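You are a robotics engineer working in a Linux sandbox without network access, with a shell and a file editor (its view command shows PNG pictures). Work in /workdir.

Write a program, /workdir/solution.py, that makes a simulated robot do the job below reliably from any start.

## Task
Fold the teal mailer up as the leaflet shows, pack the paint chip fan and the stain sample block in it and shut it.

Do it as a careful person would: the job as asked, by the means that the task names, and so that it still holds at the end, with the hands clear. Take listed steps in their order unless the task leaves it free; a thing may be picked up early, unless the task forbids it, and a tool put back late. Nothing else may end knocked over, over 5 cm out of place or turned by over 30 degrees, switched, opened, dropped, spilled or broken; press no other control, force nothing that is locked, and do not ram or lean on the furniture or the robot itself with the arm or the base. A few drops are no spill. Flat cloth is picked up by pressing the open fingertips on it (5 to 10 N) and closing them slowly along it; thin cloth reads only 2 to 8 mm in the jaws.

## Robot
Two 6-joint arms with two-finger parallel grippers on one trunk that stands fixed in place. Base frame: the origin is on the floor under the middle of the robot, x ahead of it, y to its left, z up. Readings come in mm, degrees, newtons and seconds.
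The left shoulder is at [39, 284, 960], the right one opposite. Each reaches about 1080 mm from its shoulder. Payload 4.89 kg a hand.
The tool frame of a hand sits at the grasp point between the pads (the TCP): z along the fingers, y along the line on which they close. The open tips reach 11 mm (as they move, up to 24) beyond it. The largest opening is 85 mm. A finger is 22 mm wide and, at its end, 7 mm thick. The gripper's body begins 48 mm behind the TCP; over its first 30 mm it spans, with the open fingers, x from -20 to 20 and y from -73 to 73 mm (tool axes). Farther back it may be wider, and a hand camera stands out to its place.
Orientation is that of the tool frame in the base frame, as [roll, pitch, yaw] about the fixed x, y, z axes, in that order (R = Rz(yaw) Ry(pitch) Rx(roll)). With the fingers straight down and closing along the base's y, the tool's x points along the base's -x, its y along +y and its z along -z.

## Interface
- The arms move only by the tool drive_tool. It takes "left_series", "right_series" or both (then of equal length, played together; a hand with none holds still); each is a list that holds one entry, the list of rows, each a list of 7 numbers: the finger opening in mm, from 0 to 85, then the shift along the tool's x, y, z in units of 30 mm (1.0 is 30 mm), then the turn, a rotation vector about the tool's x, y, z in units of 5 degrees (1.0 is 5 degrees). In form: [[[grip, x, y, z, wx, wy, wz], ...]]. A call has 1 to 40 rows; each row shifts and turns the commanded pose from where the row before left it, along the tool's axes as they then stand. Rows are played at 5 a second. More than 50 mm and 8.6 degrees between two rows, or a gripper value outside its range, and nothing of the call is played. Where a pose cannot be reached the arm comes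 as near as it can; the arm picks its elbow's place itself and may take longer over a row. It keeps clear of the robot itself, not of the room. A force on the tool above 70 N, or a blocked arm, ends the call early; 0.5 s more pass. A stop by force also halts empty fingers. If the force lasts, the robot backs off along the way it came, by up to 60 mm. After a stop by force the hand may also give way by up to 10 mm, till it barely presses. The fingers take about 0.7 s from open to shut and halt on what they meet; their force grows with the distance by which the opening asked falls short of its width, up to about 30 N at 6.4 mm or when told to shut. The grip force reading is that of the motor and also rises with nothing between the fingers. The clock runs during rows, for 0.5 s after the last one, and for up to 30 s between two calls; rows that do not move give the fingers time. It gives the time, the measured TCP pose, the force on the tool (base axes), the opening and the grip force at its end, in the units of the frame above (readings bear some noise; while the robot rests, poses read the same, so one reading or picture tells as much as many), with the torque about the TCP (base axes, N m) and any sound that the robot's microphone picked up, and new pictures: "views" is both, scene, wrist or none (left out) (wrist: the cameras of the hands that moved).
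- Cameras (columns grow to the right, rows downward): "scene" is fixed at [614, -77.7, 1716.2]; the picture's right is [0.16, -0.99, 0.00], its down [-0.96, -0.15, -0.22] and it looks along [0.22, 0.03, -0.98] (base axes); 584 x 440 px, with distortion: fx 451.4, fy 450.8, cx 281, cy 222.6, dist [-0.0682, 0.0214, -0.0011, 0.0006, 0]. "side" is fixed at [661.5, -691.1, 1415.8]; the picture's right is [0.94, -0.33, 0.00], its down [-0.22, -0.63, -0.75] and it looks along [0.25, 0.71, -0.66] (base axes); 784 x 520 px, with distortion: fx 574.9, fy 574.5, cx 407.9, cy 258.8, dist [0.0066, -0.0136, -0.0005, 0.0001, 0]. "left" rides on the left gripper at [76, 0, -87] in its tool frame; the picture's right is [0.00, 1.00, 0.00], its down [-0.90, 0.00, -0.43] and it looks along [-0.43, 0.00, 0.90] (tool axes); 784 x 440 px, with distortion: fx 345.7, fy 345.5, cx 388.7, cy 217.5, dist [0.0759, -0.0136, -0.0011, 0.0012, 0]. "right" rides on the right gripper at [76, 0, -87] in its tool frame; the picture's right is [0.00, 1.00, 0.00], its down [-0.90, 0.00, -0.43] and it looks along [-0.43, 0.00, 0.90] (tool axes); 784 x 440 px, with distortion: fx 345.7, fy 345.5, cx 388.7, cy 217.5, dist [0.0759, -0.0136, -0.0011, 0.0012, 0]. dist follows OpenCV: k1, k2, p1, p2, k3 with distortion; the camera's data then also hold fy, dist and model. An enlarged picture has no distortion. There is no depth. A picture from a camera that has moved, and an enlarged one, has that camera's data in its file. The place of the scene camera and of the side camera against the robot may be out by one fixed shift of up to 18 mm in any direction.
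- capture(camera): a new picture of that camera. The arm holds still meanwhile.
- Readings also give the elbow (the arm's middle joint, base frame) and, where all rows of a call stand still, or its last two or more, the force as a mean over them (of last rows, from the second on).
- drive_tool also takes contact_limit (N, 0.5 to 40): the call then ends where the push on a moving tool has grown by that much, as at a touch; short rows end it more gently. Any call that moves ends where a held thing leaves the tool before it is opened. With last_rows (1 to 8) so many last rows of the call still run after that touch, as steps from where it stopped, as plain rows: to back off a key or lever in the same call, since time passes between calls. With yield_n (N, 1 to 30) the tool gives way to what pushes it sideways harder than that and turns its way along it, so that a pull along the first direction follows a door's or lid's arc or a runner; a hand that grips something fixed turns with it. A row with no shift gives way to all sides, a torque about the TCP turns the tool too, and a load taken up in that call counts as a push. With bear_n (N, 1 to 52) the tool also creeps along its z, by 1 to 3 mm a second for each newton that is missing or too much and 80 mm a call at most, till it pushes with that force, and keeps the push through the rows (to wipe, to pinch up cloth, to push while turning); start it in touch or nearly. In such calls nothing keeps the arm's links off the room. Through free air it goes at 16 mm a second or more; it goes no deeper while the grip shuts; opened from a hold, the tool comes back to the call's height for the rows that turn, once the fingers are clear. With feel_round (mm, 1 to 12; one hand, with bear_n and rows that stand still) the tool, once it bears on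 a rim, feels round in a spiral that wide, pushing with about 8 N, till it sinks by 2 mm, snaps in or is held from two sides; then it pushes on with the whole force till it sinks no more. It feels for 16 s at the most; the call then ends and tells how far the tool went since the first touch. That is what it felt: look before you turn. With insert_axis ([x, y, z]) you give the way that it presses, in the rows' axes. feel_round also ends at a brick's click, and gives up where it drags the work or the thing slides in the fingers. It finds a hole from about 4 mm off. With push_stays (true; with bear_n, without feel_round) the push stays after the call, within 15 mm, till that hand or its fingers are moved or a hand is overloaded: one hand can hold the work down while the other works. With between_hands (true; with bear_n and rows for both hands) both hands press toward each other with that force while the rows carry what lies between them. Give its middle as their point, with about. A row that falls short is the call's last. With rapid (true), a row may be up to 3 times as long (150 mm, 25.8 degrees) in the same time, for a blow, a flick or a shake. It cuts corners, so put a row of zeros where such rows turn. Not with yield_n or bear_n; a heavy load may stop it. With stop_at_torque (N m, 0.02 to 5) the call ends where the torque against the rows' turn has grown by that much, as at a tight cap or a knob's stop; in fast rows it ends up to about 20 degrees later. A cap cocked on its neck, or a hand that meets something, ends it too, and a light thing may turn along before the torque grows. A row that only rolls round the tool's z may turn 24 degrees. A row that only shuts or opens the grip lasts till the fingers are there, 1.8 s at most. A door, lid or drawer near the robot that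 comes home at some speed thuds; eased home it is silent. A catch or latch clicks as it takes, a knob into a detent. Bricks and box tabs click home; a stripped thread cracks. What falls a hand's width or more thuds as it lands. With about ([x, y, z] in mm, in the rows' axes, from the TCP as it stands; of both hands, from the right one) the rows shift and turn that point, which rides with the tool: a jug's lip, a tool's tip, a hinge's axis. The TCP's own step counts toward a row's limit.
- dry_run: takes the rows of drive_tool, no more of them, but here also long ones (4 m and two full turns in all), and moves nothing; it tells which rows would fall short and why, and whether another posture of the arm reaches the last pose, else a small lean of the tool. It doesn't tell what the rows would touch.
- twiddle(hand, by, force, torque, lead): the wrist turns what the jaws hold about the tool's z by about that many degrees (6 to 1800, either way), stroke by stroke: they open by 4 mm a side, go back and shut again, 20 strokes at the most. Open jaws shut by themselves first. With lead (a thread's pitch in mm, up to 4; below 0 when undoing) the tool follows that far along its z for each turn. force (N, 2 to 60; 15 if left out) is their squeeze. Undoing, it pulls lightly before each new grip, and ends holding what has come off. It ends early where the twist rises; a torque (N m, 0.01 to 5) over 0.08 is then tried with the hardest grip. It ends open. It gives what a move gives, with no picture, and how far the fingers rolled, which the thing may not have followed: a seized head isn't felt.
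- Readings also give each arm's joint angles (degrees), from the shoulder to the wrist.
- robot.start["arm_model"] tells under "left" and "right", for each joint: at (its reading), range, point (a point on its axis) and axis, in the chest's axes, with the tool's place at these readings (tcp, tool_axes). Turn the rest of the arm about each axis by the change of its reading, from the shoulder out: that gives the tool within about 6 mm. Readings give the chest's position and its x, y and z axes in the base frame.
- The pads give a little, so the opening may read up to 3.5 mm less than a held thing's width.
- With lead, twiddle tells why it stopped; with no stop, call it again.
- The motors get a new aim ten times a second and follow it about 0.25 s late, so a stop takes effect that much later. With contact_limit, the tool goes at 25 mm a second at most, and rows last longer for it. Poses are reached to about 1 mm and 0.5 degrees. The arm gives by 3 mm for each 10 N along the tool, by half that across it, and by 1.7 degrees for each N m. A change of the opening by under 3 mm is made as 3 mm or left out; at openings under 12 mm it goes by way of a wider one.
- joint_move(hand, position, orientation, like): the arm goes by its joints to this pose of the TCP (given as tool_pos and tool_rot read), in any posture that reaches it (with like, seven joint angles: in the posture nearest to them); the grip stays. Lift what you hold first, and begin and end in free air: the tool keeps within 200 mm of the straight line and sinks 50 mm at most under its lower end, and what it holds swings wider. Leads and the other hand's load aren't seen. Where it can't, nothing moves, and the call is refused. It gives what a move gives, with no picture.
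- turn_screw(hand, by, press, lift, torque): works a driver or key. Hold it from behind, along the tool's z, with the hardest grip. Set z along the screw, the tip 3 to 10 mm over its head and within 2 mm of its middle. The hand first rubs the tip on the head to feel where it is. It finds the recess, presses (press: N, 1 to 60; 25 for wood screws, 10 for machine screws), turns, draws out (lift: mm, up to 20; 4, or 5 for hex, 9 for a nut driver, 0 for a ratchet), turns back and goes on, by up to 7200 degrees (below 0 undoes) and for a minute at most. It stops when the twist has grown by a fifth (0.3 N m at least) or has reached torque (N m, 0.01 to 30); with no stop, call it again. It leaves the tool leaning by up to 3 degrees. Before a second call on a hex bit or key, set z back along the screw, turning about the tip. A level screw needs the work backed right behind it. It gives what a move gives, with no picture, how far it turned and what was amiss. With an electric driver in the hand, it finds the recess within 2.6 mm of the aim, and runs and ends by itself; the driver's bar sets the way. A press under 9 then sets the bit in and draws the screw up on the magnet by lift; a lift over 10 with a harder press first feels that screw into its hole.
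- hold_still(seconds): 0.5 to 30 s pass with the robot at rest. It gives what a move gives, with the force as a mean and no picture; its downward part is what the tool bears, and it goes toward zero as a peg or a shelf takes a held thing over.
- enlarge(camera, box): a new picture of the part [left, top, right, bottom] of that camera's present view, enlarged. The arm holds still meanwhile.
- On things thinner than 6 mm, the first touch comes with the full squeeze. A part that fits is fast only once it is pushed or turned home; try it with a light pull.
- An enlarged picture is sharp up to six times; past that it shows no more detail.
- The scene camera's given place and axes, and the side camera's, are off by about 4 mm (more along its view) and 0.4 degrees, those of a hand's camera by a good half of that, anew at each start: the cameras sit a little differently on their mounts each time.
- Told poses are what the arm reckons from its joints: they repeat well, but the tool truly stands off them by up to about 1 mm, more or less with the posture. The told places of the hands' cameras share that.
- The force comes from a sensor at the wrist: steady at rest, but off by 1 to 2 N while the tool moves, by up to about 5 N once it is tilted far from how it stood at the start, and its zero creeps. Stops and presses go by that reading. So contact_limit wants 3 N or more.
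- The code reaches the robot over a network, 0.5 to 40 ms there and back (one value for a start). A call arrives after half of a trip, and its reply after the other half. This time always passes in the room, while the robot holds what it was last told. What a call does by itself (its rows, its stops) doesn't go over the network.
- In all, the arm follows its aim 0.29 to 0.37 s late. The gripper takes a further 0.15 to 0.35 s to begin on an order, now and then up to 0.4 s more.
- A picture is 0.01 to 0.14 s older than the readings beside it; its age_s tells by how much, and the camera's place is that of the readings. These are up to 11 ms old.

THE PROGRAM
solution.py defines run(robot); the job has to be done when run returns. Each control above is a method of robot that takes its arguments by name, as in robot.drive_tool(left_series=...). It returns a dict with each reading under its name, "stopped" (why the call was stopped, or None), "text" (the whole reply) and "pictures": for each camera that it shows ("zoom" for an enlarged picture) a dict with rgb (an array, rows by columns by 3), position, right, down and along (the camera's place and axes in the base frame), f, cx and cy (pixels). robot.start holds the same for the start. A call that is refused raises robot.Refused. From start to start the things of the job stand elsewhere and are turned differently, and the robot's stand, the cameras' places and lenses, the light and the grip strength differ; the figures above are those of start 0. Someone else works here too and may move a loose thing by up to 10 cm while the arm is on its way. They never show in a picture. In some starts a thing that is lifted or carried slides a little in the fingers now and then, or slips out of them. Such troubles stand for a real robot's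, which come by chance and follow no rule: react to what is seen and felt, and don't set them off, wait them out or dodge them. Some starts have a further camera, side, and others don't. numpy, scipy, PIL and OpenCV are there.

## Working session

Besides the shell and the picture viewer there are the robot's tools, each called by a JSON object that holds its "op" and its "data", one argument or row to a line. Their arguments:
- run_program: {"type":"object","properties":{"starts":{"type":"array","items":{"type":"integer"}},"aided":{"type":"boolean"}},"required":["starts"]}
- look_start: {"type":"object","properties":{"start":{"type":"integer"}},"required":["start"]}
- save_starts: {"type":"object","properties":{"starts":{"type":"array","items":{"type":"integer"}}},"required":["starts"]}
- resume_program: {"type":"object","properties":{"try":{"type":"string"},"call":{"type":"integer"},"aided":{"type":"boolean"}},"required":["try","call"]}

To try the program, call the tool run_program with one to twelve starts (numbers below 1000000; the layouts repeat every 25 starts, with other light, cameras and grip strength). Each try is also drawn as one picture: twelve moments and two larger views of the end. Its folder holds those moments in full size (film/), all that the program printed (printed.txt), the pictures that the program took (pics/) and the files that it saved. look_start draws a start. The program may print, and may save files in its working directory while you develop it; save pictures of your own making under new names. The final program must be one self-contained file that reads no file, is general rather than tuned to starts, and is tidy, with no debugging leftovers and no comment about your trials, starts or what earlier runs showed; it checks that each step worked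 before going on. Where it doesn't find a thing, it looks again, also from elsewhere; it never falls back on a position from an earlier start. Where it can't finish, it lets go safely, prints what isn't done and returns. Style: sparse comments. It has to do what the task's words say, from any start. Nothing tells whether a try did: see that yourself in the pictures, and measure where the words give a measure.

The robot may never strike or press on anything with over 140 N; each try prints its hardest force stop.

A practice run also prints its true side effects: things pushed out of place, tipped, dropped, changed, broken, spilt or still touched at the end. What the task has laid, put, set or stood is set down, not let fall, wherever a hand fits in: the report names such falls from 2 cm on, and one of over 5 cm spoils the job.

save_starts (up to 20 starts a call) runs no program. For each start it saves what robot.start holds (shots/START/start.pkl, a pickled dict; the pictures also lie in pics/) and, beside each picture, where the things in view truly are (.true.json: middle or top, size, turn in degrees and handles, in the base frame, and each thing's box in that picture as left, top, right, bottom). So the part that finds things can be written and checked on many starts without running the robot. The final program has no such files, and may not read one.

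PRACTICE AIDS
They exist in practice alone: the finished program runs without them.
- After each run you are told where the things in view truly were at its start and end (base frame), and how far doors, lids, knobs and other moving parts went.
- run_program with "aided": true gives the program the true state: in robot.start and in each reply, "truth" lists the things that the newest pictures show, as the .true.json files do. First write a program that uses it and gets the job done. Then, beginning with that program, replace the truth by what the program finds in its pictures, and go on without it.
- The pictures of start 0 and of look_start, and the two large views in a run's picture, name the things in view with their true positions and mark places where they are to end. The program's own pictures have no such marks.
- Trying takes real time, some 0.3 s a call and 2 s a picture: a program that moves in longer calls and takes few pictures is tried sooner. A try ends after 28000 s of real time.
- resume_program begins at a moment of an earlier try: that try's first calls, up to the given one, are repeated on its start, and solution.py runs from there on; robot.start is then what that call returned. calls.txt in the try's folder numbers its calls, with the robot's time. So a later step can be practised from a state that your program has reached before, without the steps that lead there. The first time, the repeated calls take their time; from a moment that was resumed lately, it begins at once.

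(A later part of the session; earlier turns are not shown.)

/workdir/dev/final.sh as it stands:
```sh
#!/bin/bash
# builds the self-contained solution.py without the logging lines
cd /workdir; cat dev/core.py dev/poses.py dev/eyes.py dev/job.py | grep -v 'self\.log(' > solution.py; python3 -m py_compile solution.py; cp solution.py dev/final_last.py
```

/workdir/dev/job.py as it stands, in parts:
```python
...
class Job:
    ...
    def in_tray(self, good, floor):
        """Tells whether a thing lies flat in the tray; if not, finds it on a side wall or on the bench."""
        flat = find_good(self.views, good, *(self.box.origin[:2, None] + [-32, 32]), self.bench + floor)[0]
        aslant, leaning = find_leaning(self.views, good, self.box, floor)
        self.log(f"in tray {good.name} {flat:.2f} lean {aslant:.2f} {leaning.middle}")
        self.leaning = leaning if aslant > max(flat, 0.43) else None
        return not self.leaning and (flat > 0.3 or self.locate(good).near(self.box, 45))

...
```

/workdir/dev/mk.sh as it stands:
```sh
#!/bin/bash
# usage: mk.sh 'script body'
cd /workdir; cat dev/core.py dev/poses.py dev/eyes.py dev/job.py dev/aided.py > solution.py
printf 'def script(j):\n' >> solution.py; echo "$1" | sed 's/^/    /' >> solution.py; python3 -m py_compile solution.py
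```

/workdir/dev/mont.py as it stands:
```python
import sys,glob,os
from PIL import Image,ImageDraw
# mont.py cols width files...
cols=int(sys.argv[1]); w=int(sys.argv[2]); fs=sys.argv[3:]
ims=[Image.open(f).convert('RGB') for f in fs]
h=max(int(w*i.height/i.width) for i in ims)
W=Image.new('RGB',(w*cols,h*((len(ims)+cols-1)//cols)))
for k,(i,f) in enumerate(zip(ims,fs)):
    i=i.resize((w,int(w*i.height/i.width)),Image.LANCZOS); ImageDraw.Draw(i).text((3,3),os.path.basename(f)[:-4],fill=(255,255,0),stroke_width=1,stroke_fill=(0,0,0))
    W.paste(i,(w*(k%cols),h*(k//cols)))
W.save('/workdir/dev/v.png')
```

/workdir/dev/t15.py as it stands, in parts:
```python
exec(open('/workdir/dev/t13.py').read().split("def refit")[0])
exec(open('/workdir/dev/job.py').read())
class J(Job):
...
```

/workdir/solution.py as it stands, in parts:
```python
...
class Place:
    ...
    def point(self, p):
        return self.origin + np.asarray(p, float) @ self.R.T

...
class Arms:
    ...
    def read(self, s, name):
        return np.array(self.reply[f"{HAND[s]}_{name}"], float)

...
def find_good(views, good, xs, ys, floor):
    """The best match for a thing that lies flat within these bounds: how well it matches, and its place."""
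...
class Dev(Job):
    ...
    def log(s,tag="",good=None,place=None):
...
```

```bash
cd /workdir && python3 - <<'E'
p='/workdir/dev/job.py'; s=open(p).read()
s=s.replace('''        self.log(f"in tray {good.name} {flat:.2f} lean {aslant:.2f} {leaning.middle}")
        self.leaning = leaning if aslant > max(flat, 0.43) else None
''','''        beside = find_good(self.views, good, *(self.box.point(leaning.middle)[:2, None] + [-40, 40]), self.bench)[0]
        self.log(f"in tray {good.name} {flat:.2f} lean {aslant:.2f} beside {beside:.2f} {leaning.middle}")
        self.leaning = leaning if aslant > max(flat, beside - 0.1, 0.43) else None
''')
open(p,'w').write(s)
E
dev/final.sh; md5sum solution.py; awk 'length>125' solution.py | wc -l; awk '{ if (length>m) m=length } END {print m}' solution.py; python3 -m pyflakes solution.py 2>&1 | head; grep -n "verbose\|log" solution.py; python3 - <<'E'
import re,collections
s=open('/workdir/solution.py').read()
names=re.findall(r'^\s*def (\w+)',s,re.M)+re.findall(r'^([A-Z_]+)\b.*=',s,re.M)
print([n for n in names if len(re.findall(r'\b'+n+r'\b',s))<2])
E
```

```text
3275424b25acdf3978a3b3a0c988693f  solution.py
0
123
python3.13: No module named pyflakes
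461:    return cv2.morphologyEx(mask.astype(np.uint8), operation, disc) > 0
678:            like -= cv2.morphologyEx(like, cv2.MORPH_OPEN, np.ones(strip))
['run']
```

{"op": "run_program", "data": {
  "starts": [511,517,519,560,543]
}}

```text
start 511: the program ran to its end; ended at 738 s after 263 calls; force stops 0; side effects: none; picture: runs/075_start511/film.png
truly, at the start (base frame, mm): teal mailer middle [692.0, -44.0, 723.0], turned -89.0 degrees; paint chip fan middle [717.0, 329.0, 731.0], turned 6.0 degrees; teal mailer inside top [696.0, -44.0, 725.0], turned -89.0 degrees; stain sample block middle [860.0, -324.0, 731.0], turned 24.0 degrees; teal mailer right inner wall middle [695.0, -238.0, 723.0], turned to -0.0 degrees (shut 90.0, open 0.0); teal mailer right wall top middle [695.0, -204.0, 723.0], turned to -0.0 degrees (shut 90.0, open 0.0); teal mailer left inner wall middle [690.0, 149.0, 723.0], turned to -0.0 degrees (shut 90.0, open 0.0); teal mailer right outer wall middle [694.0, -169.0, 723.0], turned to -0.0 degrees (shut 90.0, open 0.0); teal mailer left front ear middle [609.0, 67.0, 723.0], turned to -0.0 degrees (shut 90.0, open 0.0); teal mailer left wall top middle [690.0, 116.0, 723.0], turned to -0.0 degrees (shut 90.0, open 0.0); teal mailer left outer wall middle [691.0, 81.0, 723.0], turned to -0.0 degrees (shut 90.0, open 0.0); teal mailer right back ear middle [776.0, -156.0, 723.0], turned to 0.0 degrees (shut 90.0, open 0.0); teal mailer right front ear middle [613.0, -158.0, 723.0], turned to -0.0 degrees (shut 90.0, open 0.0); teal mailer right lid wing middle [858.0, -147.0, 723.0], turned to 0.0 degrees (shut 90.0, open 0.0); teal mailer left back ear middle [772.0, 69.0, 723.0], turned to 0.0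 degrees (shut 90.0, open 0.0); teal mailer front wall middle [610.0, -45.0, 723.0], turned to 0.0 degrees (shut 90.0, open 0.0)
truly, at the end (base frame, mm): teal mailer middle [668.0, -2.0, 723.0], turned -92.0 degrees; paint chip fan middle [663.0, 0.0, 734.0], turned 90.0 degrees; teal mailer inside top [672.0, -2.0, 725.0], turned -92.0 degrees; stain sample block middle [662.0, -4.0, 751.0], turned 88.0 degrees; teal mailer left wall top middle [671.0, 88.0, 786.0], turned to 93.2 degrees (shut 90.0, open 0.0); teal mailer right wall top middle [665.0, -92.0, 786.0], turned to 94.2 degrees (shut 90.0, open 0.0); teal mailer left front ear middle [641.0, 89.0, 754.0], turned to 89.4 degrees (shut 90.0, open 0.0); teal mailer right front ear middle [636.0, -91.0, 754.0], turned to 89.4 degrees (shut 90.0, open 0.0); teal mailer left outer wall middle [671.0, 92.0, 755.0], turned to 89.6 degrees (shut 90.0, open 0.0); teal mailer left lid wing middle [672.0, 80.0, 761.0], turned to 89.0 degrees (shut 90.0, open 0.0); teal mailer left inner wall middle [671.0, 85.0, 755.0], turned to 86.2 degrees (shut 90.0, open 0.0); teal mailer right outer wall middle [665.0, -95.0, 755.0], turned to 89.6 degrees (shut 90.0, open 0.0); teal mailer right lid wing middle [667.0, -84.0, 761.0], turned to 89.0 degrees (shut 90.0, open 0.0); teal mailer right inner wall middle [665.0, -88.0, 755.0], turned to 85.1 degrees (shut 90.0, open 0.0); teal mailer left back ear middle [699.0, 87.0, 753.0], turned to 89.5 degrees (shut 90.0, open 0.0); teal mailer right back ear middle [693.0, -93.0, 753.0], turned to 89.5 degrees (shut 90.0, open 0.0)
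truly, parts that move: teal mailer right inner wall turns from 90 (shut) to 0 (open) degrees: -0 at the start, -1.3 to 106.2 on the way, 85.1 at the end; teal mailer right wall top turns from 90 (shut) to 0 (open) degrees: -0 at the start, -1.1 to 97.9 on the way, 94.2 at the end; teal mailer left inner wall turns from 90 (shut) to 0 (open) degrees: -0 at the start, -0 to 101.8 on the way, 86.2 at the end; teal mailer right outer wall turns from 90 (shut) to 0 (open) degrees: -0 at the start, -0 to 90.4 on the way, 89.6 at the end; teal mailer left front ear turns from 90 (shut) to 0 (open) degrees: -0 at the start, -0 to 171.1 on the way, 89.4 at the end; teal mailer left wall top turns from 90 (shut) to 0 (open) degrees: -0 at the start, -0 to 99.4 on the way, 93.2 at the end; teal mailer left outer wall turns from 90 (shut) to 0 (open) degrees: -0 at the start, -0.9 to 90.4 on the way, 89.6 at the end; teal mailer right back ear turns from 90 (shut) to 0 (open) degrees: 0 at the start, -12.4 to 126.4 on the way, 89.5 at the end
Done: the mailer is folded, packed and shut.

start 517: the program ran to its end; ended at 773 s after 286 calls; force stops 0; side effects: none; picture: runs/075_start517/film.png
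truly, at the start (base frame, mm): teal mailer middle [769.0, -118.0, 723.0], turned -54.0 degrees; paint chip fan middle [762.0, 299.0, 731.0], turned -127.0 degrees; teal mailer inside top [772.0, -115.0, 725.0], turned -54.0 degrees; stain sample block middle [724.0, -380.0, 731.0], turned -77.0 degrees; teal mailer left inner wall middle [654.0, 39.0, 723.0], turned to -0.0 degrees (shut 90.0, open 0.0); teal mailer left wall top middle [674.0, 11.0, 723.0], turned to -0.0 degrees (shut 90.0, open 0.0); teal mailer left back ear middle [768.0, 21.0, 723.0], turned to 0.0 degrees (shut 90.0, open 0.0); teal mailer left outer wall middle [695.0, -17.0, 723.0], turned to -0.0 degrees (shut 90.0, open 0.0); teal mailer left lid wing middle [839.0, 64.0, 723.0], turned to 0.0 degrees (shut 90.0, open 0.0); teal mailer right front ear middle [769.0, -257.0, 723.0], turned to -0.0 degrees (shut 90.0, open 0.0); teal mailer left front ear middle [636.0, -75.0, 723.0], turned to -0.0 degrees (shut 90.0, open 0.0); teal mailer front wall middle [702.0, -167.0, 723.0], turned to 0.0 degrees (shut 90.0, open 0.0); teal mailer right wall top middle [863.0, -247.0, 723.0], turned to -0.0 degrees (shut 90.0, open 0.0); teal mailer right outer wall middle [842.0, -219.0, 723.0], turned to -0.0 degrees (shut 90.0, open 0.0); teal mailer right inner wall middle [883.0, -274.0, 723.0], turned to -0.0 degrees (shut 90.0, open 0.0); teal mailer back wall middle [836.0, -69.0, 723.0], turned to -0.0 degrees (shut 90.0, open 0.0)
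truly, at the end (base frame, mm): teal mailer middle [699.0, -2.0, 723.0], turned -90.0 degrees; paint chip fan middle [696.0, -3.0, 734.0], turned 91.0 degrees; teal mailer inside top [703.0, -2.0, 725.0], turned -90.0 degrees; stain sample block middle [696.0, 0.0, 751.0], turned -91.0 degrees; teal mailer left wall top middle [700.0, 89.0, 786.0], turned to 93.2 degrees (shut 90.0, open 0.0); teal mailer right wall top middle [699.0, -92.0, 786.0], turned to 94.1 degrees (shut 90.0, open 0.0); teal mailer left front ear middle [671.0, 89.0, 754.0], turned to 89.4 degrees (shut 90.0, open 0.0); teal mailer left outer wall middle [700.0, 92.0, 755.0], turned to 89.6 degrees (shut 90.0, open 0.0); teal mailer left lid wing middle [701.0, 81.0, 761.0], turned to 89.0 degrees (shut 90.0, open 0.0); teal mailer right front ear middle [670.0, -92.0, 754.0], turned to 89.4 degrees (shut 90.0, open 0.0); teal mailer left inner wall middle [700.0, 85.0, 755.0], turned to 86.1 degrees (shut 90.0, open 0.0); teal mailer right outer wall middle [699.0, -95.0, 755.0], turned to 89.6 degrees (shut 90.0, open 0.0); teal mailer right lid wing middle [700.0, -84.0, 761.0], turned to 89.0 degrees (shut 90.0, open 0.0); teal mailer right inner wall middle [699.0, -88.0, 755.0], turned to 85.2 degrees (shut 90.0, open 0.0); teal mailer left back ear middle [728.0, 88.0, 753.0], turned to 89.5 degrees (shut 90.0, open 0.0); teal mailer lid middle [700.0, -2.0, 784.0], turned to 91.4 degrees (shut 90.0, open 0.0)
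truly, parts that move: teal mailer left inner wall turns from 90 (shut) to 0 (open) degrees: -0 at the start, -1.1 to 108.1 on the way, 86.1 at the end; teal mailer left wall top turns from 90 (shut) to 0 (open) degrees: -0 at the start, -1 to 99.5 on the way, 93.2 at the end; teal mailer left back ear turns from 90 (shut) to 0 (open) degrees: 0 at the start, -10.6 to 171.4 on the way, 89.5 at the end; teal mailer left outer wall turns from 90 (shut) to 0 (open) degrees: -0 at the start, -0.5 to 90.4 on the way, 89.6 at the end; teal mailer left lid wing turns from 90 (shut) to 0 (open) degrees: 0 at the start, 0 to 170.6 on the way, 89 at the end; teal mailer right front ear turns from 90 (shut) to 0 (open) degrees: -0 at the start, -0 to 126.3 on the way, 89.4 at the end; teal mailer left front ear turns from 90 (shut) to 0 (open) degrees: -0 at the start, -0 to 167.5 on the way, 89.4 at the end; teal mailer front wall turns from 90 (shut) to 0 (open) degrees: 0 at the start, 0 to 128.5 on the way, 89.2 at the end
Done: the mailer is folded, packed and shut.

start 519: the program ran to its end; ended at 781 s after 293 calls; force stops 1, the hardest at 70 N; side effects: none; picture: runs/075_start519/film.png
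truly, at the start (base frame, mm): teal mailer middle [720.0, -10.0, 723.0], turned -76.0 degrees; paint chip fan middle [789.0, 301.0, 731.0], turned 160.0 degrees; teal mailer inside top [723.0, -9.0, 725.0], turned -76.0 degrees; stain sample block middle [793.0, -321.0, 731.0], turned 103.0 degrees; teal mailer right inner wall middle [766.0, -198.0, 723.0], turned to -0.0 degrees (shut 90.0, open 0.0); teal mailer right wall top middle [758.0, -165.0, 723.0], turned to -0.0 degrees (shut 90.0, open 0.0); teal mailer left inner wall middle [673.0, 178.0, 723.0], turned to -0.0 degrees (shut 90.0, open 0.0); teal mailer left wall top middle [681.0, 145.0, 723.0], turned to -0.0 degrees (shut 90.0, open 0.0); teal mailer right outer wall middle [749.0, -131.0, 723.0], turned to -0.0 degrees (shut 90.0, open 0.0); teal mailer left front ear middle [614.0, 80.0, 723.0], turned to -0.0 degrees (shut 90.0, open 0.0); teal mailer right front ear middle [667.0, -139.0, 723.0], turned to -0.0 degrees (shut 90.0, open 0.0); teal mailer left outer wall middle [690.0, 111.0, 723.0], turned to -0.0 degrees (shut 90.0, open 0.0); teal mailer right back ear middle [826.0, -100.0, 723.0], turned to 0.0 degrees (shut 90.0, open 0.0); teal mailer left back ear middle [772.0, 119.0, 723.0], turned to 0.0 degrees (shut 90.0, open 0.0); teal mailer front wall middle [639.0, -30.0, 723.0], turned to 0.0 degrees (shut 90.0, open 0.0); teal mailer right lid wing middle [904.0, -73.0, 723.0], turned to 0.0 degrees (shut 90.0, open 0.0)
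truly, at the end (base frame, mm): teal mailer middle [670.0, 1.0, 723.0], turned -93.0 degrees; paint chip fan middle [666.0, 3.0, 734.0], turned 86.0 degrees; teal mailer inside top [674.0, 1.0, 725.0], turned -93.0 degrees; stain sample block middle [666.0, -1.0, 751.0], turned 87.0 degrees; teal mailer left wall top middle [674.0, 91.0, 786.0], turned to 93.3 degrees (shut 90.0, open 0.0); teal mailer right wall top middle [666.0, -89.0, 786.0], turned to 94.0 degrees (shut 90.0, open 0.0); teal mailer left front ear middle [645.0, 93.0, 754.0], turned to 89.4 degrees (shut 90.0, open 0.0); teal mailer right front ear middle [637.0, -88.0, 754.0], turned to 89.4 degrees (shut 90.0, open 0.0); teal mailer left outer wall middle [674.0, 95.0, 755.0], turned to 89.6 degrees (shut 90.0, open 0.0); teal mailer left lid wing middle [675.0, 83.0, 761.0], turned to 89.0 degrees (shut 90.0, open 0.0); teal mailer left inner wall middle [674.0, 88.0, 755.0], turned to 86.0 degrees (shut 90.0, open 0.0); teal mailer right outer wall middle [666.0, -92.0, 755.0], turned to 89.6 degrees (shut 90.0, open 0.0); teal mailer right lid wing middle [668.0, -81.0, 761.0], turned to 89.0 degrees (shut 90.0, open 0.0); teal mailer right inner wall middle [666.0, -85.0, 755.0], turned to 85.3 degrees (shut 90.0, open 0.0); teal mailer left back ear middle [702.0, 90.0, 753.0], turned to 89.5 degrees (shut 90.0, open 0.0); teal mailer right back ear middle [694.0, -90.0, 753.0], turned to 89.5 degrees (shut 90.0, open 0.0)
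truly, parts that move: teal mailer right inner wall turns from 90 (shut) to 0 (open) degrees: -0 at the start, -1.2 to 109.8 on the way, 85.3 at the end; teal mailer right wall top turns from 90 (shut) to 0 (open) degrees: -0 at the start, -1.2 to 98.7 on the way, 94 at the end; teal mailer left inner wall turns from 90 (shut) to 0 (open) degrees: -0 at the start, -1 to 109.3 on the way, 86 at the end; teal mailer left wall top turns from 90 (shut) to 0 (open) degrees: -0 at the start, -1 to 99.3 on the way, 93.3 at the end; teal mailer right outer wall turns from 90 (shut) to 0 (open) degrees: -0 at the start, -0 to 90.4 on the way, 89.6 at the end; teal mailer left front ear turns from 90 (shut) to 0 (open) degrees: -0 at the start, -0 to 170.2 on the way, 89.4 at the end; teal mailer right front ear turns from 90 (shut) to 0 (open) degrees: -0 at the start, -0 to 129 on the way, 89.4 at the end; teal mailer left outer wall turns from 90 (shut) to 0 (open) degrees: -0 at the start, -1 to 90.4 on the way, 89.6 at the end
Done: the mailer is folded, packed and shut.

start 560: the program ran to its end; ended at 741 s after 266 calls; force stops 0; side effects: none; picture: runs/075_start560/film.png
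truly, at the start (base frame, mm): teal mailer middle [774.0, 62.0, 723.0], turned -134.0 degrees; paint chip fan middle [819.0, 309.0, 731.0], turned -158.0 degrees; teal mailer inside top [777.0, 60.0, 725.0], turned -134.0 degrees; stain sample block middle [723.0, -354.0, 731.0], turned -129.0 degrees; teal mailer front wall middle [715.0, 120.0, 723.0], turned to 0.0 degrees (shut 90.0, open 0.0); teal mailer right front ear middle [637.0, 38.0, 723.0], turned to -0.0 degrees (shut 90.0, open 0.0); teal mailer left front ear middle [794.0, 200.0, 723.0], turned to -0.0 degrees (shut 90.0, open 0.0); teal mailer right outer wall middle [687.0, -27.0, 723.0], turned to -0.0 degrees (shut 90.0, open 0.0); teal mailer right wall top middle [663.0, -52.0, 723.0], turned to -0.0 degrees (shut 90.0, open 0.0); teal mailer right inner wall middle [639.0, -77.0, 723.0], turned to -0.0 degrees (shut 90.0, open 0.0); teal mailer left outer wall middle [861.0, 152.0, 723.0], turned to -0.0 degrees (shut 90.0, open 0.0); teal mailer right back ear middle [754.0, -75.0, 723.0], turned to 0.0 degrees (shut 90.0, open 0.0); teal mailer left wall top middle [886.0, 177.0, 723.0], turned to -0.0 degrees (shut 90.0, open 0.0); teal mailer right lid wing middle [819.0, -128.0, 723.0], turned to 0.0 degrees (shut 90.0, open 0.0); teal mailer left inner wall middle [909.0, 201.0, 723.0], turned to -0.0 degrees (shut 90.0, open 0.0); teal mailer back wall middle [834.0, 4.0, 723.0], turned to -0.0 degrees (shut 90.0, open 0.0)
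truly, at the end (base frame, mm): teal mailer middle [696.0, -1.0, 723.0], turned -93.0 degrees; paint chip fan middle [693.0, -1.0, 734.0], turned -94.0 degrees; teal mailer inside top [700.0, -1.0, 725.0], turned -93.0 degrees; stain sample block middle [692.0, 3.0, 751.0], turned -94.0 degrees; teal mailer left wall top middle [701.0, 89.0, 786.0], turned to 93.0 degrees (shut 90.0, open 0.0); teal mailer right wall top middle [691.0, -91.0, 786.0], turned to 94.2 degrees (shut 90.0, open 0.0); teal mailer left front ear middle [672.0, 91.0, 754.0], turned to 89.4 degrees (shut 90.0, open 0.0); teal mailer left outer wall middle [701.0, 92.0, 755.0], turned to 89.6 degrees (shut 90.0, open 0.0); teal mailer left lid wing middle [702.0, 81.0, 761.0], turned to 89.0 degrees (shut 90.0, open 0.0); teal mailer left inner wall middle [701.0, 85.0, 755.0], turned to 86.3 degrees (shut 90.0, open 0.0); teal mailer right outer wall middle [691.0, -94.0, 755.0], turned to 89.6 degrees (shut 90.0, open 0.0); teal mailer right lid wing middle [693.0, -83.0, 761.0], turned to 89.0 degrees (shut 90.0, open 0.0); teal mailer right inner wall middle [691.0, -87.0, 755.0], turned to 85.1 degrees (shut 90.0, open 0.0); teal mailer left back ear middle [729.0, 87.0, 753.0], turned to 89.5 degrees (shut 90.0, open 0.0); teal mailer right back ear middle [719.0, -93.0, 753.0], turned to 89.5 degrees (shut 90.0, open 0.0); teal mailer lid middle [696.0, -1.0, 784.0], turned to 91.4 degrees (shut 90.0, open 0.0)
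truly, parts that move: teal mailer front wall turns from 90 (shut) to 0 (open) degrees: 0 at the start, 0 to 129.1 on the way, 89.3 at the end; teal mailer right front ear turns from 90 (shut) to 0 (open) degrees: -0 at the start, -0 to 128.1 on the way, 89.4 at the end; teal mailer left front ear turns from 90 (shut) to 0 (open) degrees: -0 at the start, -0 to 166.3 on the way, 89.4 at the end; teal mailer right outer wall turns from 90 (shut) to 0 (open) degrees: -0 at the start, -0.7 to 90.4 on the way, 89.6 at the end; teal mailer right wall top turns from 90 (shut) to 0 (open) degrees: -0 at the start, -1.1 to 98.9 on the way, 94.2 at the end; teal mailer right inner wall turns from 90 (shut) to 0 (open) degrees: -0 at the start, -1.3 to 108 on the way, 85.1 at the end; teal mailer left outer wall turns from 90 (shut) to 0 (open) degrees: -0 at the start, -0 to 90.4 on the way, 89.6 at the end; teal mailer right back ear turns from 90 (shut) to 0 (open) degrees: 0 at the start, -11.6 to 128.5 on the way, 89.5 at the end
Done: the mailer is folded, packed and shut.

start 543: the program ran to its end; ended at 799 s after 295 calls; force stops 0; side effects: none; picture: runs/075_start543/film.png
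truly, at the start (base frame, mm): teal mailer middle [750.0, 94.0, 723.0], turned -30.0 degrees; paint chip fan middle [649.0, 470.0, 731.0], turned 128.0 degrees; teal mailer inside top [752.0, 97.0, 725.0], turned -30.0 degrees; stain sample block middle [737.0, -178.0, 731.0], turned -66.0 degrees; teal mailer front wall middle [709.0, 22.0, 723.0], turned to 0.0 degrees (shut 90.0, open 0.0); teal mailer right front ear middle [807.0, -33.0, 723.0], turned to -0.0 degrees (shut 90.0, open 0.0); teal mailer left lid wing middle [740.0, 288.0, 723.0], turned to 0.0 degrees (shut 90.0, open 0.0); teal mailer left front ear middle [611.0, 79.0, 723.0], turned to -0.0 degrees (shut 90.0, open 0.0); teal mailer left back ear middle [692.0, 220.0, 723.0], turned to 0.0 degrees (shut 90.0, open 0.0); teal mailer left inner wall middle [581.0, 190.0, 723.0], turned to -0.0 degrees (shut 90.0, open 0.0); teal mailer left wall top middle [611.0, 173.0, 723.0], turned to -0.0 degrees (shut 90.0, open 0.0); teal mailer left outer wall middle [641.0, 156.0, 723.0], turned to -0.0 degrees (shut 90.0, open 0.0); teal mailer right outer wall middle [858.0, 32.0, 723.0], turned to -0.0 degrees (shut 90.0, open 0.0); teal mailer lid middle [831.0, 236.0, 723.0], turned to -0.0 degrees (shut 90.0, open 0.0); teal mailer tuck flap middle [870.0, 304.0, 723.0], turned to -0.0 degrees (shut 90.0, open 0.0); teal mailer right wall top middle [888.0, 14.0, 723.0], turned to -0.0 degrees (shut 90.0, open 0.0)
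truly, at the end (base frame, mm): teal mailer middle [666.0, -1.0, 723.0], turned -92.0 degrees; paint chip fan middle [662.0, -3.0, 734.0], turned 89.0 degrees; teal mailer inside top [670.0, -1.0, 725.0], turned -92.0 degrees; stain sample block middle [661.0, -2.0, 751.0], turned 88.0 degrees; teal mailer left wall top middle [670.0, 89.0, 786.0], turned to 93.3 degrees (shut 90.0, open 0.0); teal mailer right wall top middle [662.0, -91.0, 786.0], turned to 94.1 degrees (shut 90.0, open 0.0); teal mailer left front ear middle [640.0, 90.0, 754.0], turned to 89.4 degrees (shut 90.0, open 0.0); teal mailer right front ear middle [633.0, -90.0, 754.0], turned to 89.4 degrees (shut 90.0, open 0.0); teal mailer left outer wall middle [670.0, 92.0, 755.0], turned to 89.6 degrees (shut 90.0, open 0.0); teal mailer left lid wing middle [671.0, 81.0, 761.0], turned to 89.0 degrees (shut 90.0, open 0.0); teal mailer left inner wall middle [669.0, 85.0, 755.0], turned to 86.1 degrees (shut 90.0, open 0.0); teal mailer right outer wall middle [662.0, -94.0, 755.0], turned to 89.6 degrees (shut 90.0, open 0.0); teal mailer right lid wing middle [664.0, -83.0, 761.0], turned to 89.0 degrees (shut 90.0, open 0.0); teal mailer right inner wall middle [662.0, -87.0, 755.0], turned to 85.2 degrees (shut 90.0, open 0.0); teal mailer left back ear middle [698.0, 88.0, 753.0], turned to 89.5 degrees (shut 90.0, open 0.0); teal mailer right back ear middle [690.0, -92.0, 753.0], turned to 89.5 degrees (shut 90.0, open 0.0)
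truly, parts that move: teal mailer front wall turns from 90 (shut) to 0 (open) degrees: 0 at the start, 0 to 131.4 on the way, 89.3 at the end; teal mailer right front ear turns from 90 (shut) to 0 (open) degrees: -0 at the start, -0 to 128.2 on the way, 89.4 at the end; teal mailer left lid wing turns from 90 (shut) to 0 (open) degrees: 0 at the start, 0 to 172 on the way, 89 at the end; teal mailer left front ear turns from 90 (shut) to 0 (open) degrees: -0 at the start, -0 to 170.8 on the way, 89.4 at the end; teal mailer left back ear turns from 90 (shut) to 0 (open) degrees: 0 at the start, -10.4 to 168.1 on the way, 89.5 at the end; teal mailer left inner wall turns from 90 (shut) to 0 (open) degrees: -0 at the start, -1.2 to 109.5 on the way, 86.1 at the end; teal mailer left wall top turns from 90 (shut) to 0 (open) degrees: -0 at the start, -1.2 to 99.4 on the way, 93.3 at the end; teal mailer left outer wall turns from 90 (shut) to 0 (open) degrees: -0 at the start, -1.4 to 90.4 on the way, 89.6 at the end
Done: the mailer is folded, packed and shut.
```

```bash
cd /workdir && md5sum solution.py; cat dev/endsheet.py; python3 dev/endsheet.py 075_start511 075_start517 075_start519 075_start560 075_start543; python3 - <<'E'
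for r in ('511','517','519','560','543'):
    L=[l.split() for l in open(f'/workdir/runs/075_start{r}/calls.txt')]
    out=[];n=0;last=0
    for a,b in zip(L,L[1:]+[['0','0','s','x']]):
        if a[3]=='capture' and b[3]!='capture': out.append(f'{a[0]}(+{int(a[0])-last})'); last=int(a[0])
    print(r,' '.join(out))
E
```

```text
3275424b25acdf3978a3b3a0c988693f  solution.py
import sys,glob
from PIL import Image,ImageDraw
runs=sys.argv[1:]; W=320
sheet=Image.new('RGB',(W*min(len(runs),4),200*((len(runs)+3)//4)))
for i,r in enumerate(runs):
    im=Image.open(f'/workdir/runs/{r}/film.png').convert('RGB').crop((760,620,1200,895)).resize((W,200)); ImageDraw.Draw(im).text((4,4),r,fill='red'); sheet.paste(im,(W*(i%4),200*(i//4)))
sheet.save('/workdir/dev/v.png')
511 1(+1) 4(+3) 7(+3) 10(+3) 13(+3) 16(+3) 25(+9) 39(+14) 50(+11) 58(+8) 77(+19) 108(+31) 127(+19) 155(+28) 169(+14) 171(+2) 173(+2) 184(+11) 186(+2) 188(+2) 199(+11) 211(+12) 223(+12) 238(+15) 250(+12) 263(+13)
517 1(+1) 4(+3) 7(+3) 10(+3) 12(+2) 14(+2) 23(+9) 26(+3) 29(+3) 32(+3) 41(+9) 55(+14) 66(+11) 74(+8) 93(+19) 124(+31) 143(+19) 178(+35) 192(+14) 194(+2) 196(+2) 207(+11) 209(+2) 211(+2) 222(+11) 234(+12) 246(+12) 261(+15) 273(+12) 286(+13)
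519 1(+1) 4(+3) 7(+3) 10(+3) 13(+3) 16(+3) 25(+9) 39(+14) 50(+11) 58(+8) 77(+19) 116(+39) 135(+19) 155(+20) 185(+30) 199(+14) 201(+2) 203(+2) 214(+11) 216(+2) 218(+2) 229(+11) 241(+12) 253(+12) 268(+15) 280(+12) 293(+13)
560 1(+1) 4(+3) 7(+3) 10(+3) 13(+3) 16(+3) 24(+8) 38(+14) 49(+11) 57(+8) 76(+19) 112(+36) 131(+19) 158(+27) 172(+14) 174(+2) 176(+2) 187(+11) 189(+2) 191(+2) 202(+11) 214(+12) 226(+12) 241(+15) 253(+12) 266(+13)
543 1(+1) 4(+3) 7(+3) 10(+3) 13(+3) 16(+3) 18(+2) 20(+2) 29(+9) 32(+3) 35(+3) 44(+9) 58(+14) 69(+11) 77(+8) 96(+19) 133(+37) 152(+19) 187(+35) 201(+14) 203(+2) 205(+2) 216(+11) 218(+2) 220(+2) 231(+11) 243(+12) 255(+12) 270(+15) 282(+12) 295(+13)
```

View /workdir/dev/v.png

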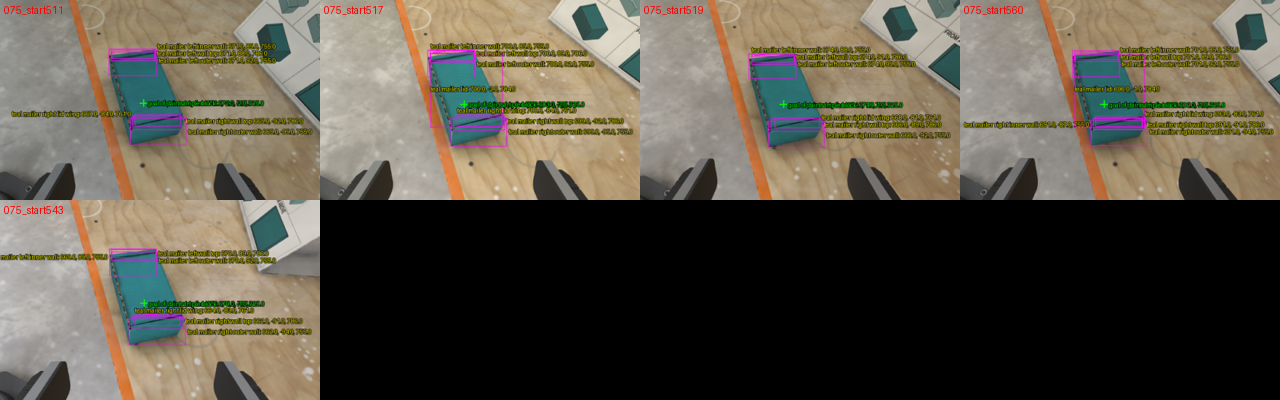

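```bash
cd /workdir && sed -n 135,156p runs/075_start519/calls.txt | tr '\n' ';'; echo; sed -n 127,142p runs/075_start511/calls.txt | tr '\n' ';'; ls runs/075_start519/pics | grep png | tr '\n' ' '
```

```text
135 353.2 s capture;136 359.7 s drive_tool;137 361.1 s drive_tool;138 362.9 s drive_tool;139 366.9 s drive_tool;140 370.5 s drive_tool;141 372.7 s drive_tool;142 374.1 s drive_tool;143 375.7 s drive_tool;144 377.1 s drive_tool;145 379.2 s drive_tool;146 380.8 s drive_tool;147 381.7 s drive_tool;148 383.3 s drive_tool;149 385.1 s drive_tool;150 386.3 s drive_tool;151 388.1 s drive_tool;152 393.3 s drive_tool;153 395.7 s drive_tool;154 395.7 s capture;155 395.8 s capture;156 405.0 s drive_tool;
127 345.5 s capture;128 351.9 s drive_tool;129 353.4 s drive_tool;130 355.3 s drive_tool;131 359.3 s drive_tool;132 363.2 s drive_tool;133 366.3 s drive_tool;134 367.8 s drive_tool;135 369.4 s drive_tool;136 371.6 s drive_tool;137 372.8 s drive_tool;138 374.7 s drive_tool;139 376.4 s drive_tool;140 377.3 s drive_tool;141 379.1 s drive_tool;142 381.1 s drive_tool;000_left.png 000_right.png 000_scene.png 000_side.png 001_scene.png 003_right.png 004_left.png 008_right.png 009_left.png 011_right.png 012_left.png 015_right.png 016_left.png 018_right.png 019_left.png 030_right.png 031_left.png 049_right.png 050_left.png 065_right.png 066_left.png 075_right.png 076_left.png 100_right.png 101_left.png 144_right.png 145_left.png 166_right.png 167_left.png 188_right.png 189_left.png 221_right.png 222_left.png 236_right.png 237_left.png 240_left.png 242_left.png 253_right.png 254_left.png 256_right.png 258_right.png 269_right.png 270_left.png 282_right.png 283_left.png 295_right.png 296_left.png 311_right.png 312_left.png 324_right.png 325_left.png 339_right.png 340_left.png 
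```

```bash
cd /workdir && dev/mk.sh "r=j.robot.start; say('\n'.join(l for l in r['text'].splitlines() if l.startswith(('stop','heard','left_ft','right_ft','left_w','right_w','left_gr','right_gr')))); j.robot.capture(camera='scene'); j.robot.capture(camera='right'); j.robot.capture(camera='left'); T=j.robot.ALL; say(short(true_angles(T))); b=true_box(T); say(f'{b.origin} {b.yaw} {T[\"teal mailer\"]}')
for s in HAND: m=j.arms.measured(s); mid=m.p+m.R[:,2]*reach(m.w); say(f'{s} {b.local(mid+m.R[:,1]*m.w/2)} {b.local(mid-m.R[:,1]*m.w/2)} {m.w} {j.arms.force(s)@b.R}')"
```

```text
(no output)
```

{"op": "resume_program", "data": {
  "try": "075_start519",
  "call": 147,
  "aided": true
}}

```text
start 519: the program ran to its end; ended at 382 s after 3 calls; force stops 1, the hardest at 70 N; side effects: wj mailer right side is still touched; wj mailer right inner is still touched; wj mailer left inner is still touched; picture: runs/076_start519/film.png
truly, at the start (base frame, mm): teal mailer middle [720.0, -10.0, 723.0], turned -76.0 degrees; paint chip fan middle [789.0, 301.0, 731.0], turned 160.0 degrees; teal mailer inside top [723.0, -9.0, 725.0], turned -76.0 degrees; stain sample block middle [793.0, -321.0, 731.0], turned 103.0 degrees; teal mailer right inner wall middle [766.0, -198.0, 723.0], turned to -0.0 degrees (shut 90.0, open 0.0); teal mailer right wall top middle [758.0, -165.0, 723.0], turned to -0.0 degrees (shut 90.0, open 0.0); teal mailer left inner wall middle [673.0, 178.0, 723.0], turned to -0.0 degrees (shut 90.0, open 0.0); teal mailer left wall top middle [681.0, 145.0, 723.0], turned to -0.0 degrees (shut 90.0, open 0.0); teal mailer right outer wall middle [749.0, -131.0, 723.0], turned to -0.0 degrees (shut 90.0, open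 0.0); teal mailer left front ear middle [614.0, 80.0, 723.0], turned to -0.0 degrees (shut 90.0, open 0.0); teal mailer right front ear middle [667.0, -139.0, 723.0], turned to -0.0 degrees (shut 90.0, open 0.0); teal mailer left outer wall middle [690.0, 111.0, 723.0], turned to -0.0 degrees (shut 90.0, open 0.0); teal mailer right back ear middle [826.0, -100.0, 723.0], turned to 0.0 degrees (shut 90.0, open 0.0); teal mailer left back ear middle [772.0, 119.0, 723.0], turned to 0.0 degrees (shut 90.0, open 0.0); teal mailer front wall middle [639.0, -30.0, 723.0], turned to 0.0 degrees (shut 90.0, open 0.0); teal mailer right lid wing middle [904.0, -73.0, 723.0], turned to 0.0 degrees (shut 90.0, open 0.0)
truly, at the end (base frame, mm): teal mailer middle [592.0, -2.0, 724.0], turned -92.0 degrees; paint chip fan middle [789.0, 301.0, 731.0], turned 160.0 degrees; teal mailer inside top [596.0, -2.0, 725.0], turned -92.0 degrees; stain sample block middle [793.0, -321.0, 731.0], turned 103.0 degrees; teal mailer right wall top middle [590.0, -92.0, 787.0], turned to 93.9 degrees (shut 90.0, open 0.0); teal mailer right inner wall middle [590.0, -89.0, 756.0], turned to 86.5 degrees (shut 90.0, open 0.0); teal mailer right outer wall middle [590.0, -95.0, 756.0], turned to 89.8 degrees (shut 90.0, open 0.0); teal mailer right front ear middle [561.0, -91.0, 754.0], turned to 89.5 degrees (shut 90.0, open 0.0); teal mailer left inner wall middle [594.0, 57.0, 772.0], turned to 15.5 degrees (shut 90.0, open 0.0); teal mailer left front ear middle [566.0, 89.0, 754.0], turned to 90.0 degrees (shut 90.0, open 0.0); teal mailer left wall top middle [595.0, 88.0, 786.0], turned to 99.2 degrees (shut 90.0, open 0.0); teal mailer right back ear middle [619.0, -93.0, 754.0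], turned to 89.5 degrees (shut 90.0, open 0.0); teal mailer left outer wall middle [595.0, 91.0, 755.0], turned to 90.4 degrees (shut 90.0, open 0.0); teal mailer left back ear middle [624.0, 87.0, 754.0], turned to 90.0 degrees (shut 90.0, open 0.0); teal mailer front wall middle [540.0, 0.0, 755.0], turned to 89.2 degrees (shut 90.0, open 0.0); teal mailer right lid wing middle [658.0, -109.0, 834.0], turned to 0.0 degrees (shut 90.0, open 0.0)
truly, parts that move: teal mailer right inner wall turns from 90 (shut) to 0 (open) degrees: -0 at the start, -1.2 to 109.8 on the way, 86.5 at the end; teal mailer right wall top turns from 90 (shut) to 0 (open) degrees: -0 at the start, -1.2 to 98.7 on the way, 93.9 at the end; teal mailer left inner wall turns from 90 (shut) to 0 (open) degrees: -0 at the start, -1 to 15.5 on the way, 15.5 at the end; teal mailer left wall top turns from 90 (shut) to 0 (open) degrees: -0 at the start, -1 to 99.3 on the way, 99.2 at the end; teal mailer right outer wall turns from 90 (shut) to 0 (open) degrees: -0 at the start, -0 to 90.4 on the way, 89.8 at the end; teal mailer left front ear turns from 90 (shut) to 0 (open) degrees: -0 at the start, -0 to 170.2 on the way, 90 at the end; teal mailer right front ear turns from 90 (shut) to 0 (open) degrees: -0 at the start, -0 to 129 on the way, 89.5 at the end; teal mailer left outer wall turns from 90 (shut) to 0 (open) degrees: -0 at the start, -1 to 90.4 on the way, 90.4 at the end
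DONE
```

```bash
cd /workdir && cat runs/076_start519/log.txt | cut -c1-420; python3 dev/mont.py 2 640 $(ls runs/076_start519/pics/*.png | tail -2)
```

```text
left_ft_force: [1.4, 0.0, 2.3]
left_wrist_torque: [-0.13, 0.0, -0.02]
left_width: 71.6
left_grasp_force: 1.2
right_ft_force: [-0.1, 2.1, 0.1]
right_wrist_torque: [-0.1, -0.06, 0.04]
right_width: 9.6
right_grasp_force: 27.1
stops so far: 1, the hardest at 70 N
stopped in row 1 (left hand): the force on the tool passed its limit at 70 N (the readings are from after the stop); the commanded pose is now the measured one
lT=99 lI=16
[592.   -2.  721.8] -91.71835800165547 {'name': 'teal mailer', 'centre': [592.0, -2.0, 724.0], 'size': [186.0, 103.0, 3.0], 'yaw': -92.0, 'tilt': 0, 'foot_top_z': [722.0, 725.0]}
1 [85.2 -8.6 25.4] [94.8 -8.6 25.5] 9.6 [-2.1 -0.2  0.1]
-1 [-87.1 -58.1  45.2] [-43.9  -1.1  48.9] 71.6 [-0.   1.4  2.3]
```

View /workdir/dev/v.png

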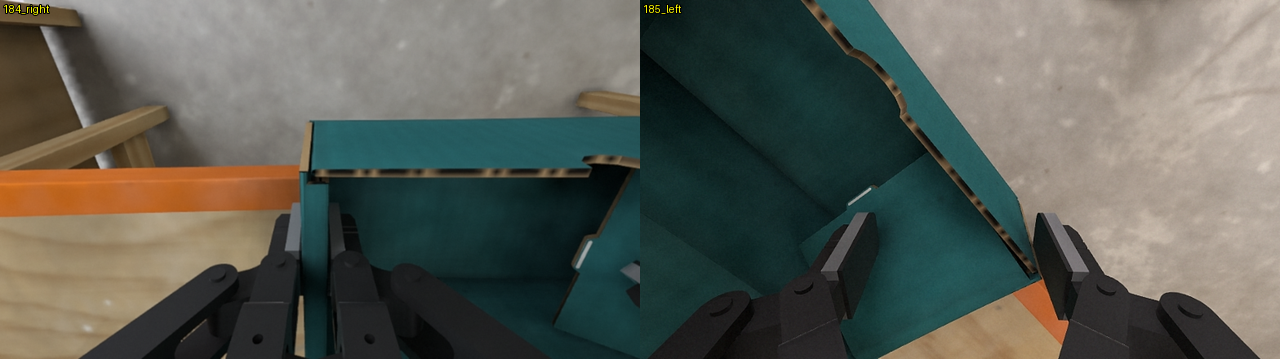

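```bash
cd /workdir && dev/mk.sh "for k in range(14):
  j.robot.capture(camera='right'); T=j.robot.ALL; b=true_box(T); m=T['teal mailer']
  say(f\"{j.robot.clock:.1f} {m['centre']} {b.yaw:.1f} tilt {m['tilt']} {m['foot_top_z']} R{T['teal mailer right wall top']['centre']} L{T['teal mailer left wall top']['centre']} {short(true_angles(T))}\")
  r=j.robot.hold_still(seconds=1.5); j.arms.reply=r; say(f'    l{j.arms.force(-1)@b.R} r{j.arms.force(1)@b.R} '+' '.join(l for l in r['text'].splitlines() if l.startswith(('stop','heard'))))"
```

```text
(no output)
```

{"op": "resume_program", "data": {
  "try": "075_start519",
  "call": 146,
  "aided": true
}}

```text
start 519: the program ran to its end; ended at 409 s after 28 calls; force stops 0; side effects: wj mailer right side is still touched; wj mailer right inner is still touched; wj mailer left side is still touched; wj mailer left inner is still touched; picture: runs/077_start519/film.png
truly, at the start (base frame, mm): teal mailer middle [720.0, -10.0, 723.0], turned -76.0 degrees; paint chip fan middle [789.0, 301.0, 731.0], turned 160.0 degrees; teal mailer inside top [723.0, -9.0, 725.0], turned -76.0 degrees; stain sample block middle [793.0, -321.0, 731.0], turned 103.0 degrees; teal mailer right inner wall middle [766.0, -198.0, 723.0], turned to -0.0 degrees (shut 90.0, open 0.0); teal mailer right wall top middle [758.0, -165.0, 723.0], turned to -0.0 degrees (shut 90.0, open 0.0); teal mailer left inner wall middle [673.0, 178.0, 723.0], turned to -0.0 degrees (shut 90.0, open 0.0); teal mailer left wall top middle [681.0, 145.0, 723.0], turned to -0.0 degrees (shut 90.0, open 0.0); teal mailer right outer wall middle [749.0, -131.0, 723.0], turned to -0.0 degrees (shut 90.0, open 0.0); teal mailer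 left front ear middle [614.0, 80.0, 723.0], turned to -0.0 degrees (shut 90.0, open 0.0); teal mailer right front ear middle [667.0, -139.0, 723.0], turned to -0.0 degrees (shut 90.0, open 0.0); teal mailer left outer wall middle [690.0, 111.0, 723.0], turned to -0.0 degrees (shut 90.0, open 0.0); teal mailer right back ear middle [826.0, -100.0, 723.0], turned to 0.0 degrees (shut 90.0, open 0.0); teal mailer left back ear middle [772.0, 119.0, 723.0], turned to 0.0 degrees (shut 90.0, open 0.0); teal mailer front wall middle [639.0, -30.0, 723.0], turned to 0.0 degrees (shut 90.0, open 0.0); teal mailer right lid wing middle [904.0, -73.0, 723.0], turned to 0.0 degrees (shut 90.0, open 0.0)
truly, at the end (base frame, mm): teal mailer middle [593.0, -2.0, 724.0], turned -92.0 degrees; paint chip fan middle [789.0, 301.0, 731.0], turned 160.0 degrees; teal mailer inside top [597.0, -2.0, 725.0], turned -92.0 degrees; stain sample block middle [793.0, -321.0, 731.0], turned 103.0 degrees; teal mailer right wall top middle [589.0, -91.0, 786.0], turned to 94.2 degrees (shut 90.0, open 0.0); teal mailer right inner wall middle [589.0, -88.0, 755.0], turned to 86.3 degrees (shut 90.0, open 0.0); teal mailer right outer wall middle [589.0, -95.0, 755.0], turned to 89.9 degrees (shut 90.0, open 0.0); teal mailer right front ear middle [560.0, -91.0, 754.0], turned to 89.5 degrees (shut 90.0, open 0.0); teal mailer left inner wall middle [595.0, 57.0, 773.0], turned to 14.8 degrees (shut 90.0, open 0.0); teal mailer left front ear middle [567.0, 89.0, 754.0], turned to 90.0 degrees (shut 90.0, open 0.0); teal mailer left wall top middle [596.0, 88.0, 786.0], turned to 99.4 degrees (shut 90.0, open 0.0); teal mailer right back ear middle [618.0, -93.0, 754.0], turned to 89.5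 degrees (shut 90.0, open 0.0); teal mailer left outer wall middle [596.0, 91.0, 755.0], turned to 90.4 degrees (shut 90.0, open 0.0); teal mailer left back ear middle [625.0, 87.0, 754.0], turned to 90.0 degrees (shut 90.0, open 0.0); teal mailer front wall middle [541.0, 0.0, 755.0], turned to 89.2 degrees (shut 90.0, open 0.0); teal mailer right lid wing middle [657.0, -109.0, 833.0], turned to 0.0 degrees (shut 90.0, open 0.0)
truly, parts that move: teal mailer right inner wall turns from 90 (shut) to 0 (open) degrees: -0 at the start, -1.2 to 109.8 on the way, 86.3 at the end; teal mailer right wall top turns from 90 (shut) to 0 (open) degrees: -0 at the start, -1.2 to 98.7 on the way, 94.2 at the end; teal mailer left inner wall turns from 90 (shut) to 0 (open) degrees: -0 at the start, -1 to 14.8 on the way, 14.8 at the end; teal mailer left wall top turns from 90 (shut) to 0 (open) degrees: -0 at the start, -1 to 99.4 on the way, 99.4 at the end; teal mailer right outer wall turns from 90 (shut) to 0 (open) degrees: -0 at the start, -0 to 90.4 on the way, 89.9 at the end; teal mailer left front ear turns from 90 (shut) to 0 (open) degrees: -0 at the start, -0 to 170.2 on the way, 90 at the end; teal mailer right front ear turns from 90 (shut) to 0 (open) degrees: -0 at the start, -0 to 129 on the way, 89.5 at the end; teal mailer left outer wall turns from 90 (shut) to 0 (open) degrees: -0 at the start, -1 to 90.4 on the way, 90.4 at the end
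DONE
```

```bash
cd /workdir && cat runs/077_start519/log.txt | cut -c1-200 | head -14; echo; grep -h "rolled" runs/0[5-6]*/log.txt | grep "lT=" | head -8
```

```text
0.0 [592.0, -2.0, 724.0] -91.7 tilt 0 [722.0, 725.0] R[589.0, -92.0, 786.0] L[595.0, 88.0, 786.0] lT=99 lI=14
    l[-1.4 -2.3  2.3] r[1.6 2.4 0.2] 
382.9 [592.0, -2.0, 724.0] -92.3 tilt 0 [722.0, 725.0] R[589.0, -91.0, 786.0] L[596.0, 88.0, 786.0] lT=99 lI=14
    l[-1.5 -2.2  2.3] r[1.7 2.4 0.2] 
384.9 [592.0, -2.0, 724.0] -92.3 tilt 0 [722.0, 725.0] R[589.0, -91.0, 786.0] L[596.0, 88.0, 786.0] lT=99 lI=14
    l[-1.7 -2.3  2.5] r[ 1.7  2.6 -0.1] 
386.9 [593.0, -2.0, 724.0] -92.3 tilt 0 [722.0, 725.0] R[589.0, -91.0, 786.0] L[596.0, 88.0, 786.0] lT=99 lI=15
    l[-1.6 -2.2  2.4] r[ 1.6  2.6 -0.1] 
389.0 [593.0, -2.0, 724.0] -92.3 tilt 0 [722.0, 725.0] R[589.0, -91.0, 786.0] L[596.0, 88.0, 786.0] lT=99 lI=15
    l[-1.6 -2.2  2.4] r[ 1.7  2.6 -0.2] 
391.0 [593.0, -2.0, 724.0] -92.3 tilt 0 [722.0, 725.0] R[589.0, -91.0, 786.0] L[596.0, 88.0, 786.0] lT=99 lI=15
    l[-1.6 -2.2  2.5] r[ 1.7  2.6 -0.2] 
393.0 [593.0, -2.0, 724.0] -92.3 tilt 0 [722.0, 725.0] R[589.0, -91.0, 786.0] L[596.0, 88.0, 786.0] lT=99 lI=15
    l[-1.6 -2.2  2.5] r[ 1.6  2.5 -0.1] 

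[153 t407] rolled|[0 2] -1 lT=99 lI=55
[142 t372] rolled|[0 2] -1 lT=99 lI=55
[139 t382] rolled|[1 1] -1 lT=99 lI=56
[167 t422] rolled|[0 2] -1 lT=99 lI=54
[175 t445] rolled|[-1  2] -2 lT=99 lI=53
[155 t408] rolled|[0 1] -1 lT=99 lI=56
[142 t382] rolled|l[-3 -1  4]|[0 1] -1 lT=99 lI=53
[157 t414] rolled|[1 1] -1 lT=99 lI=56
```

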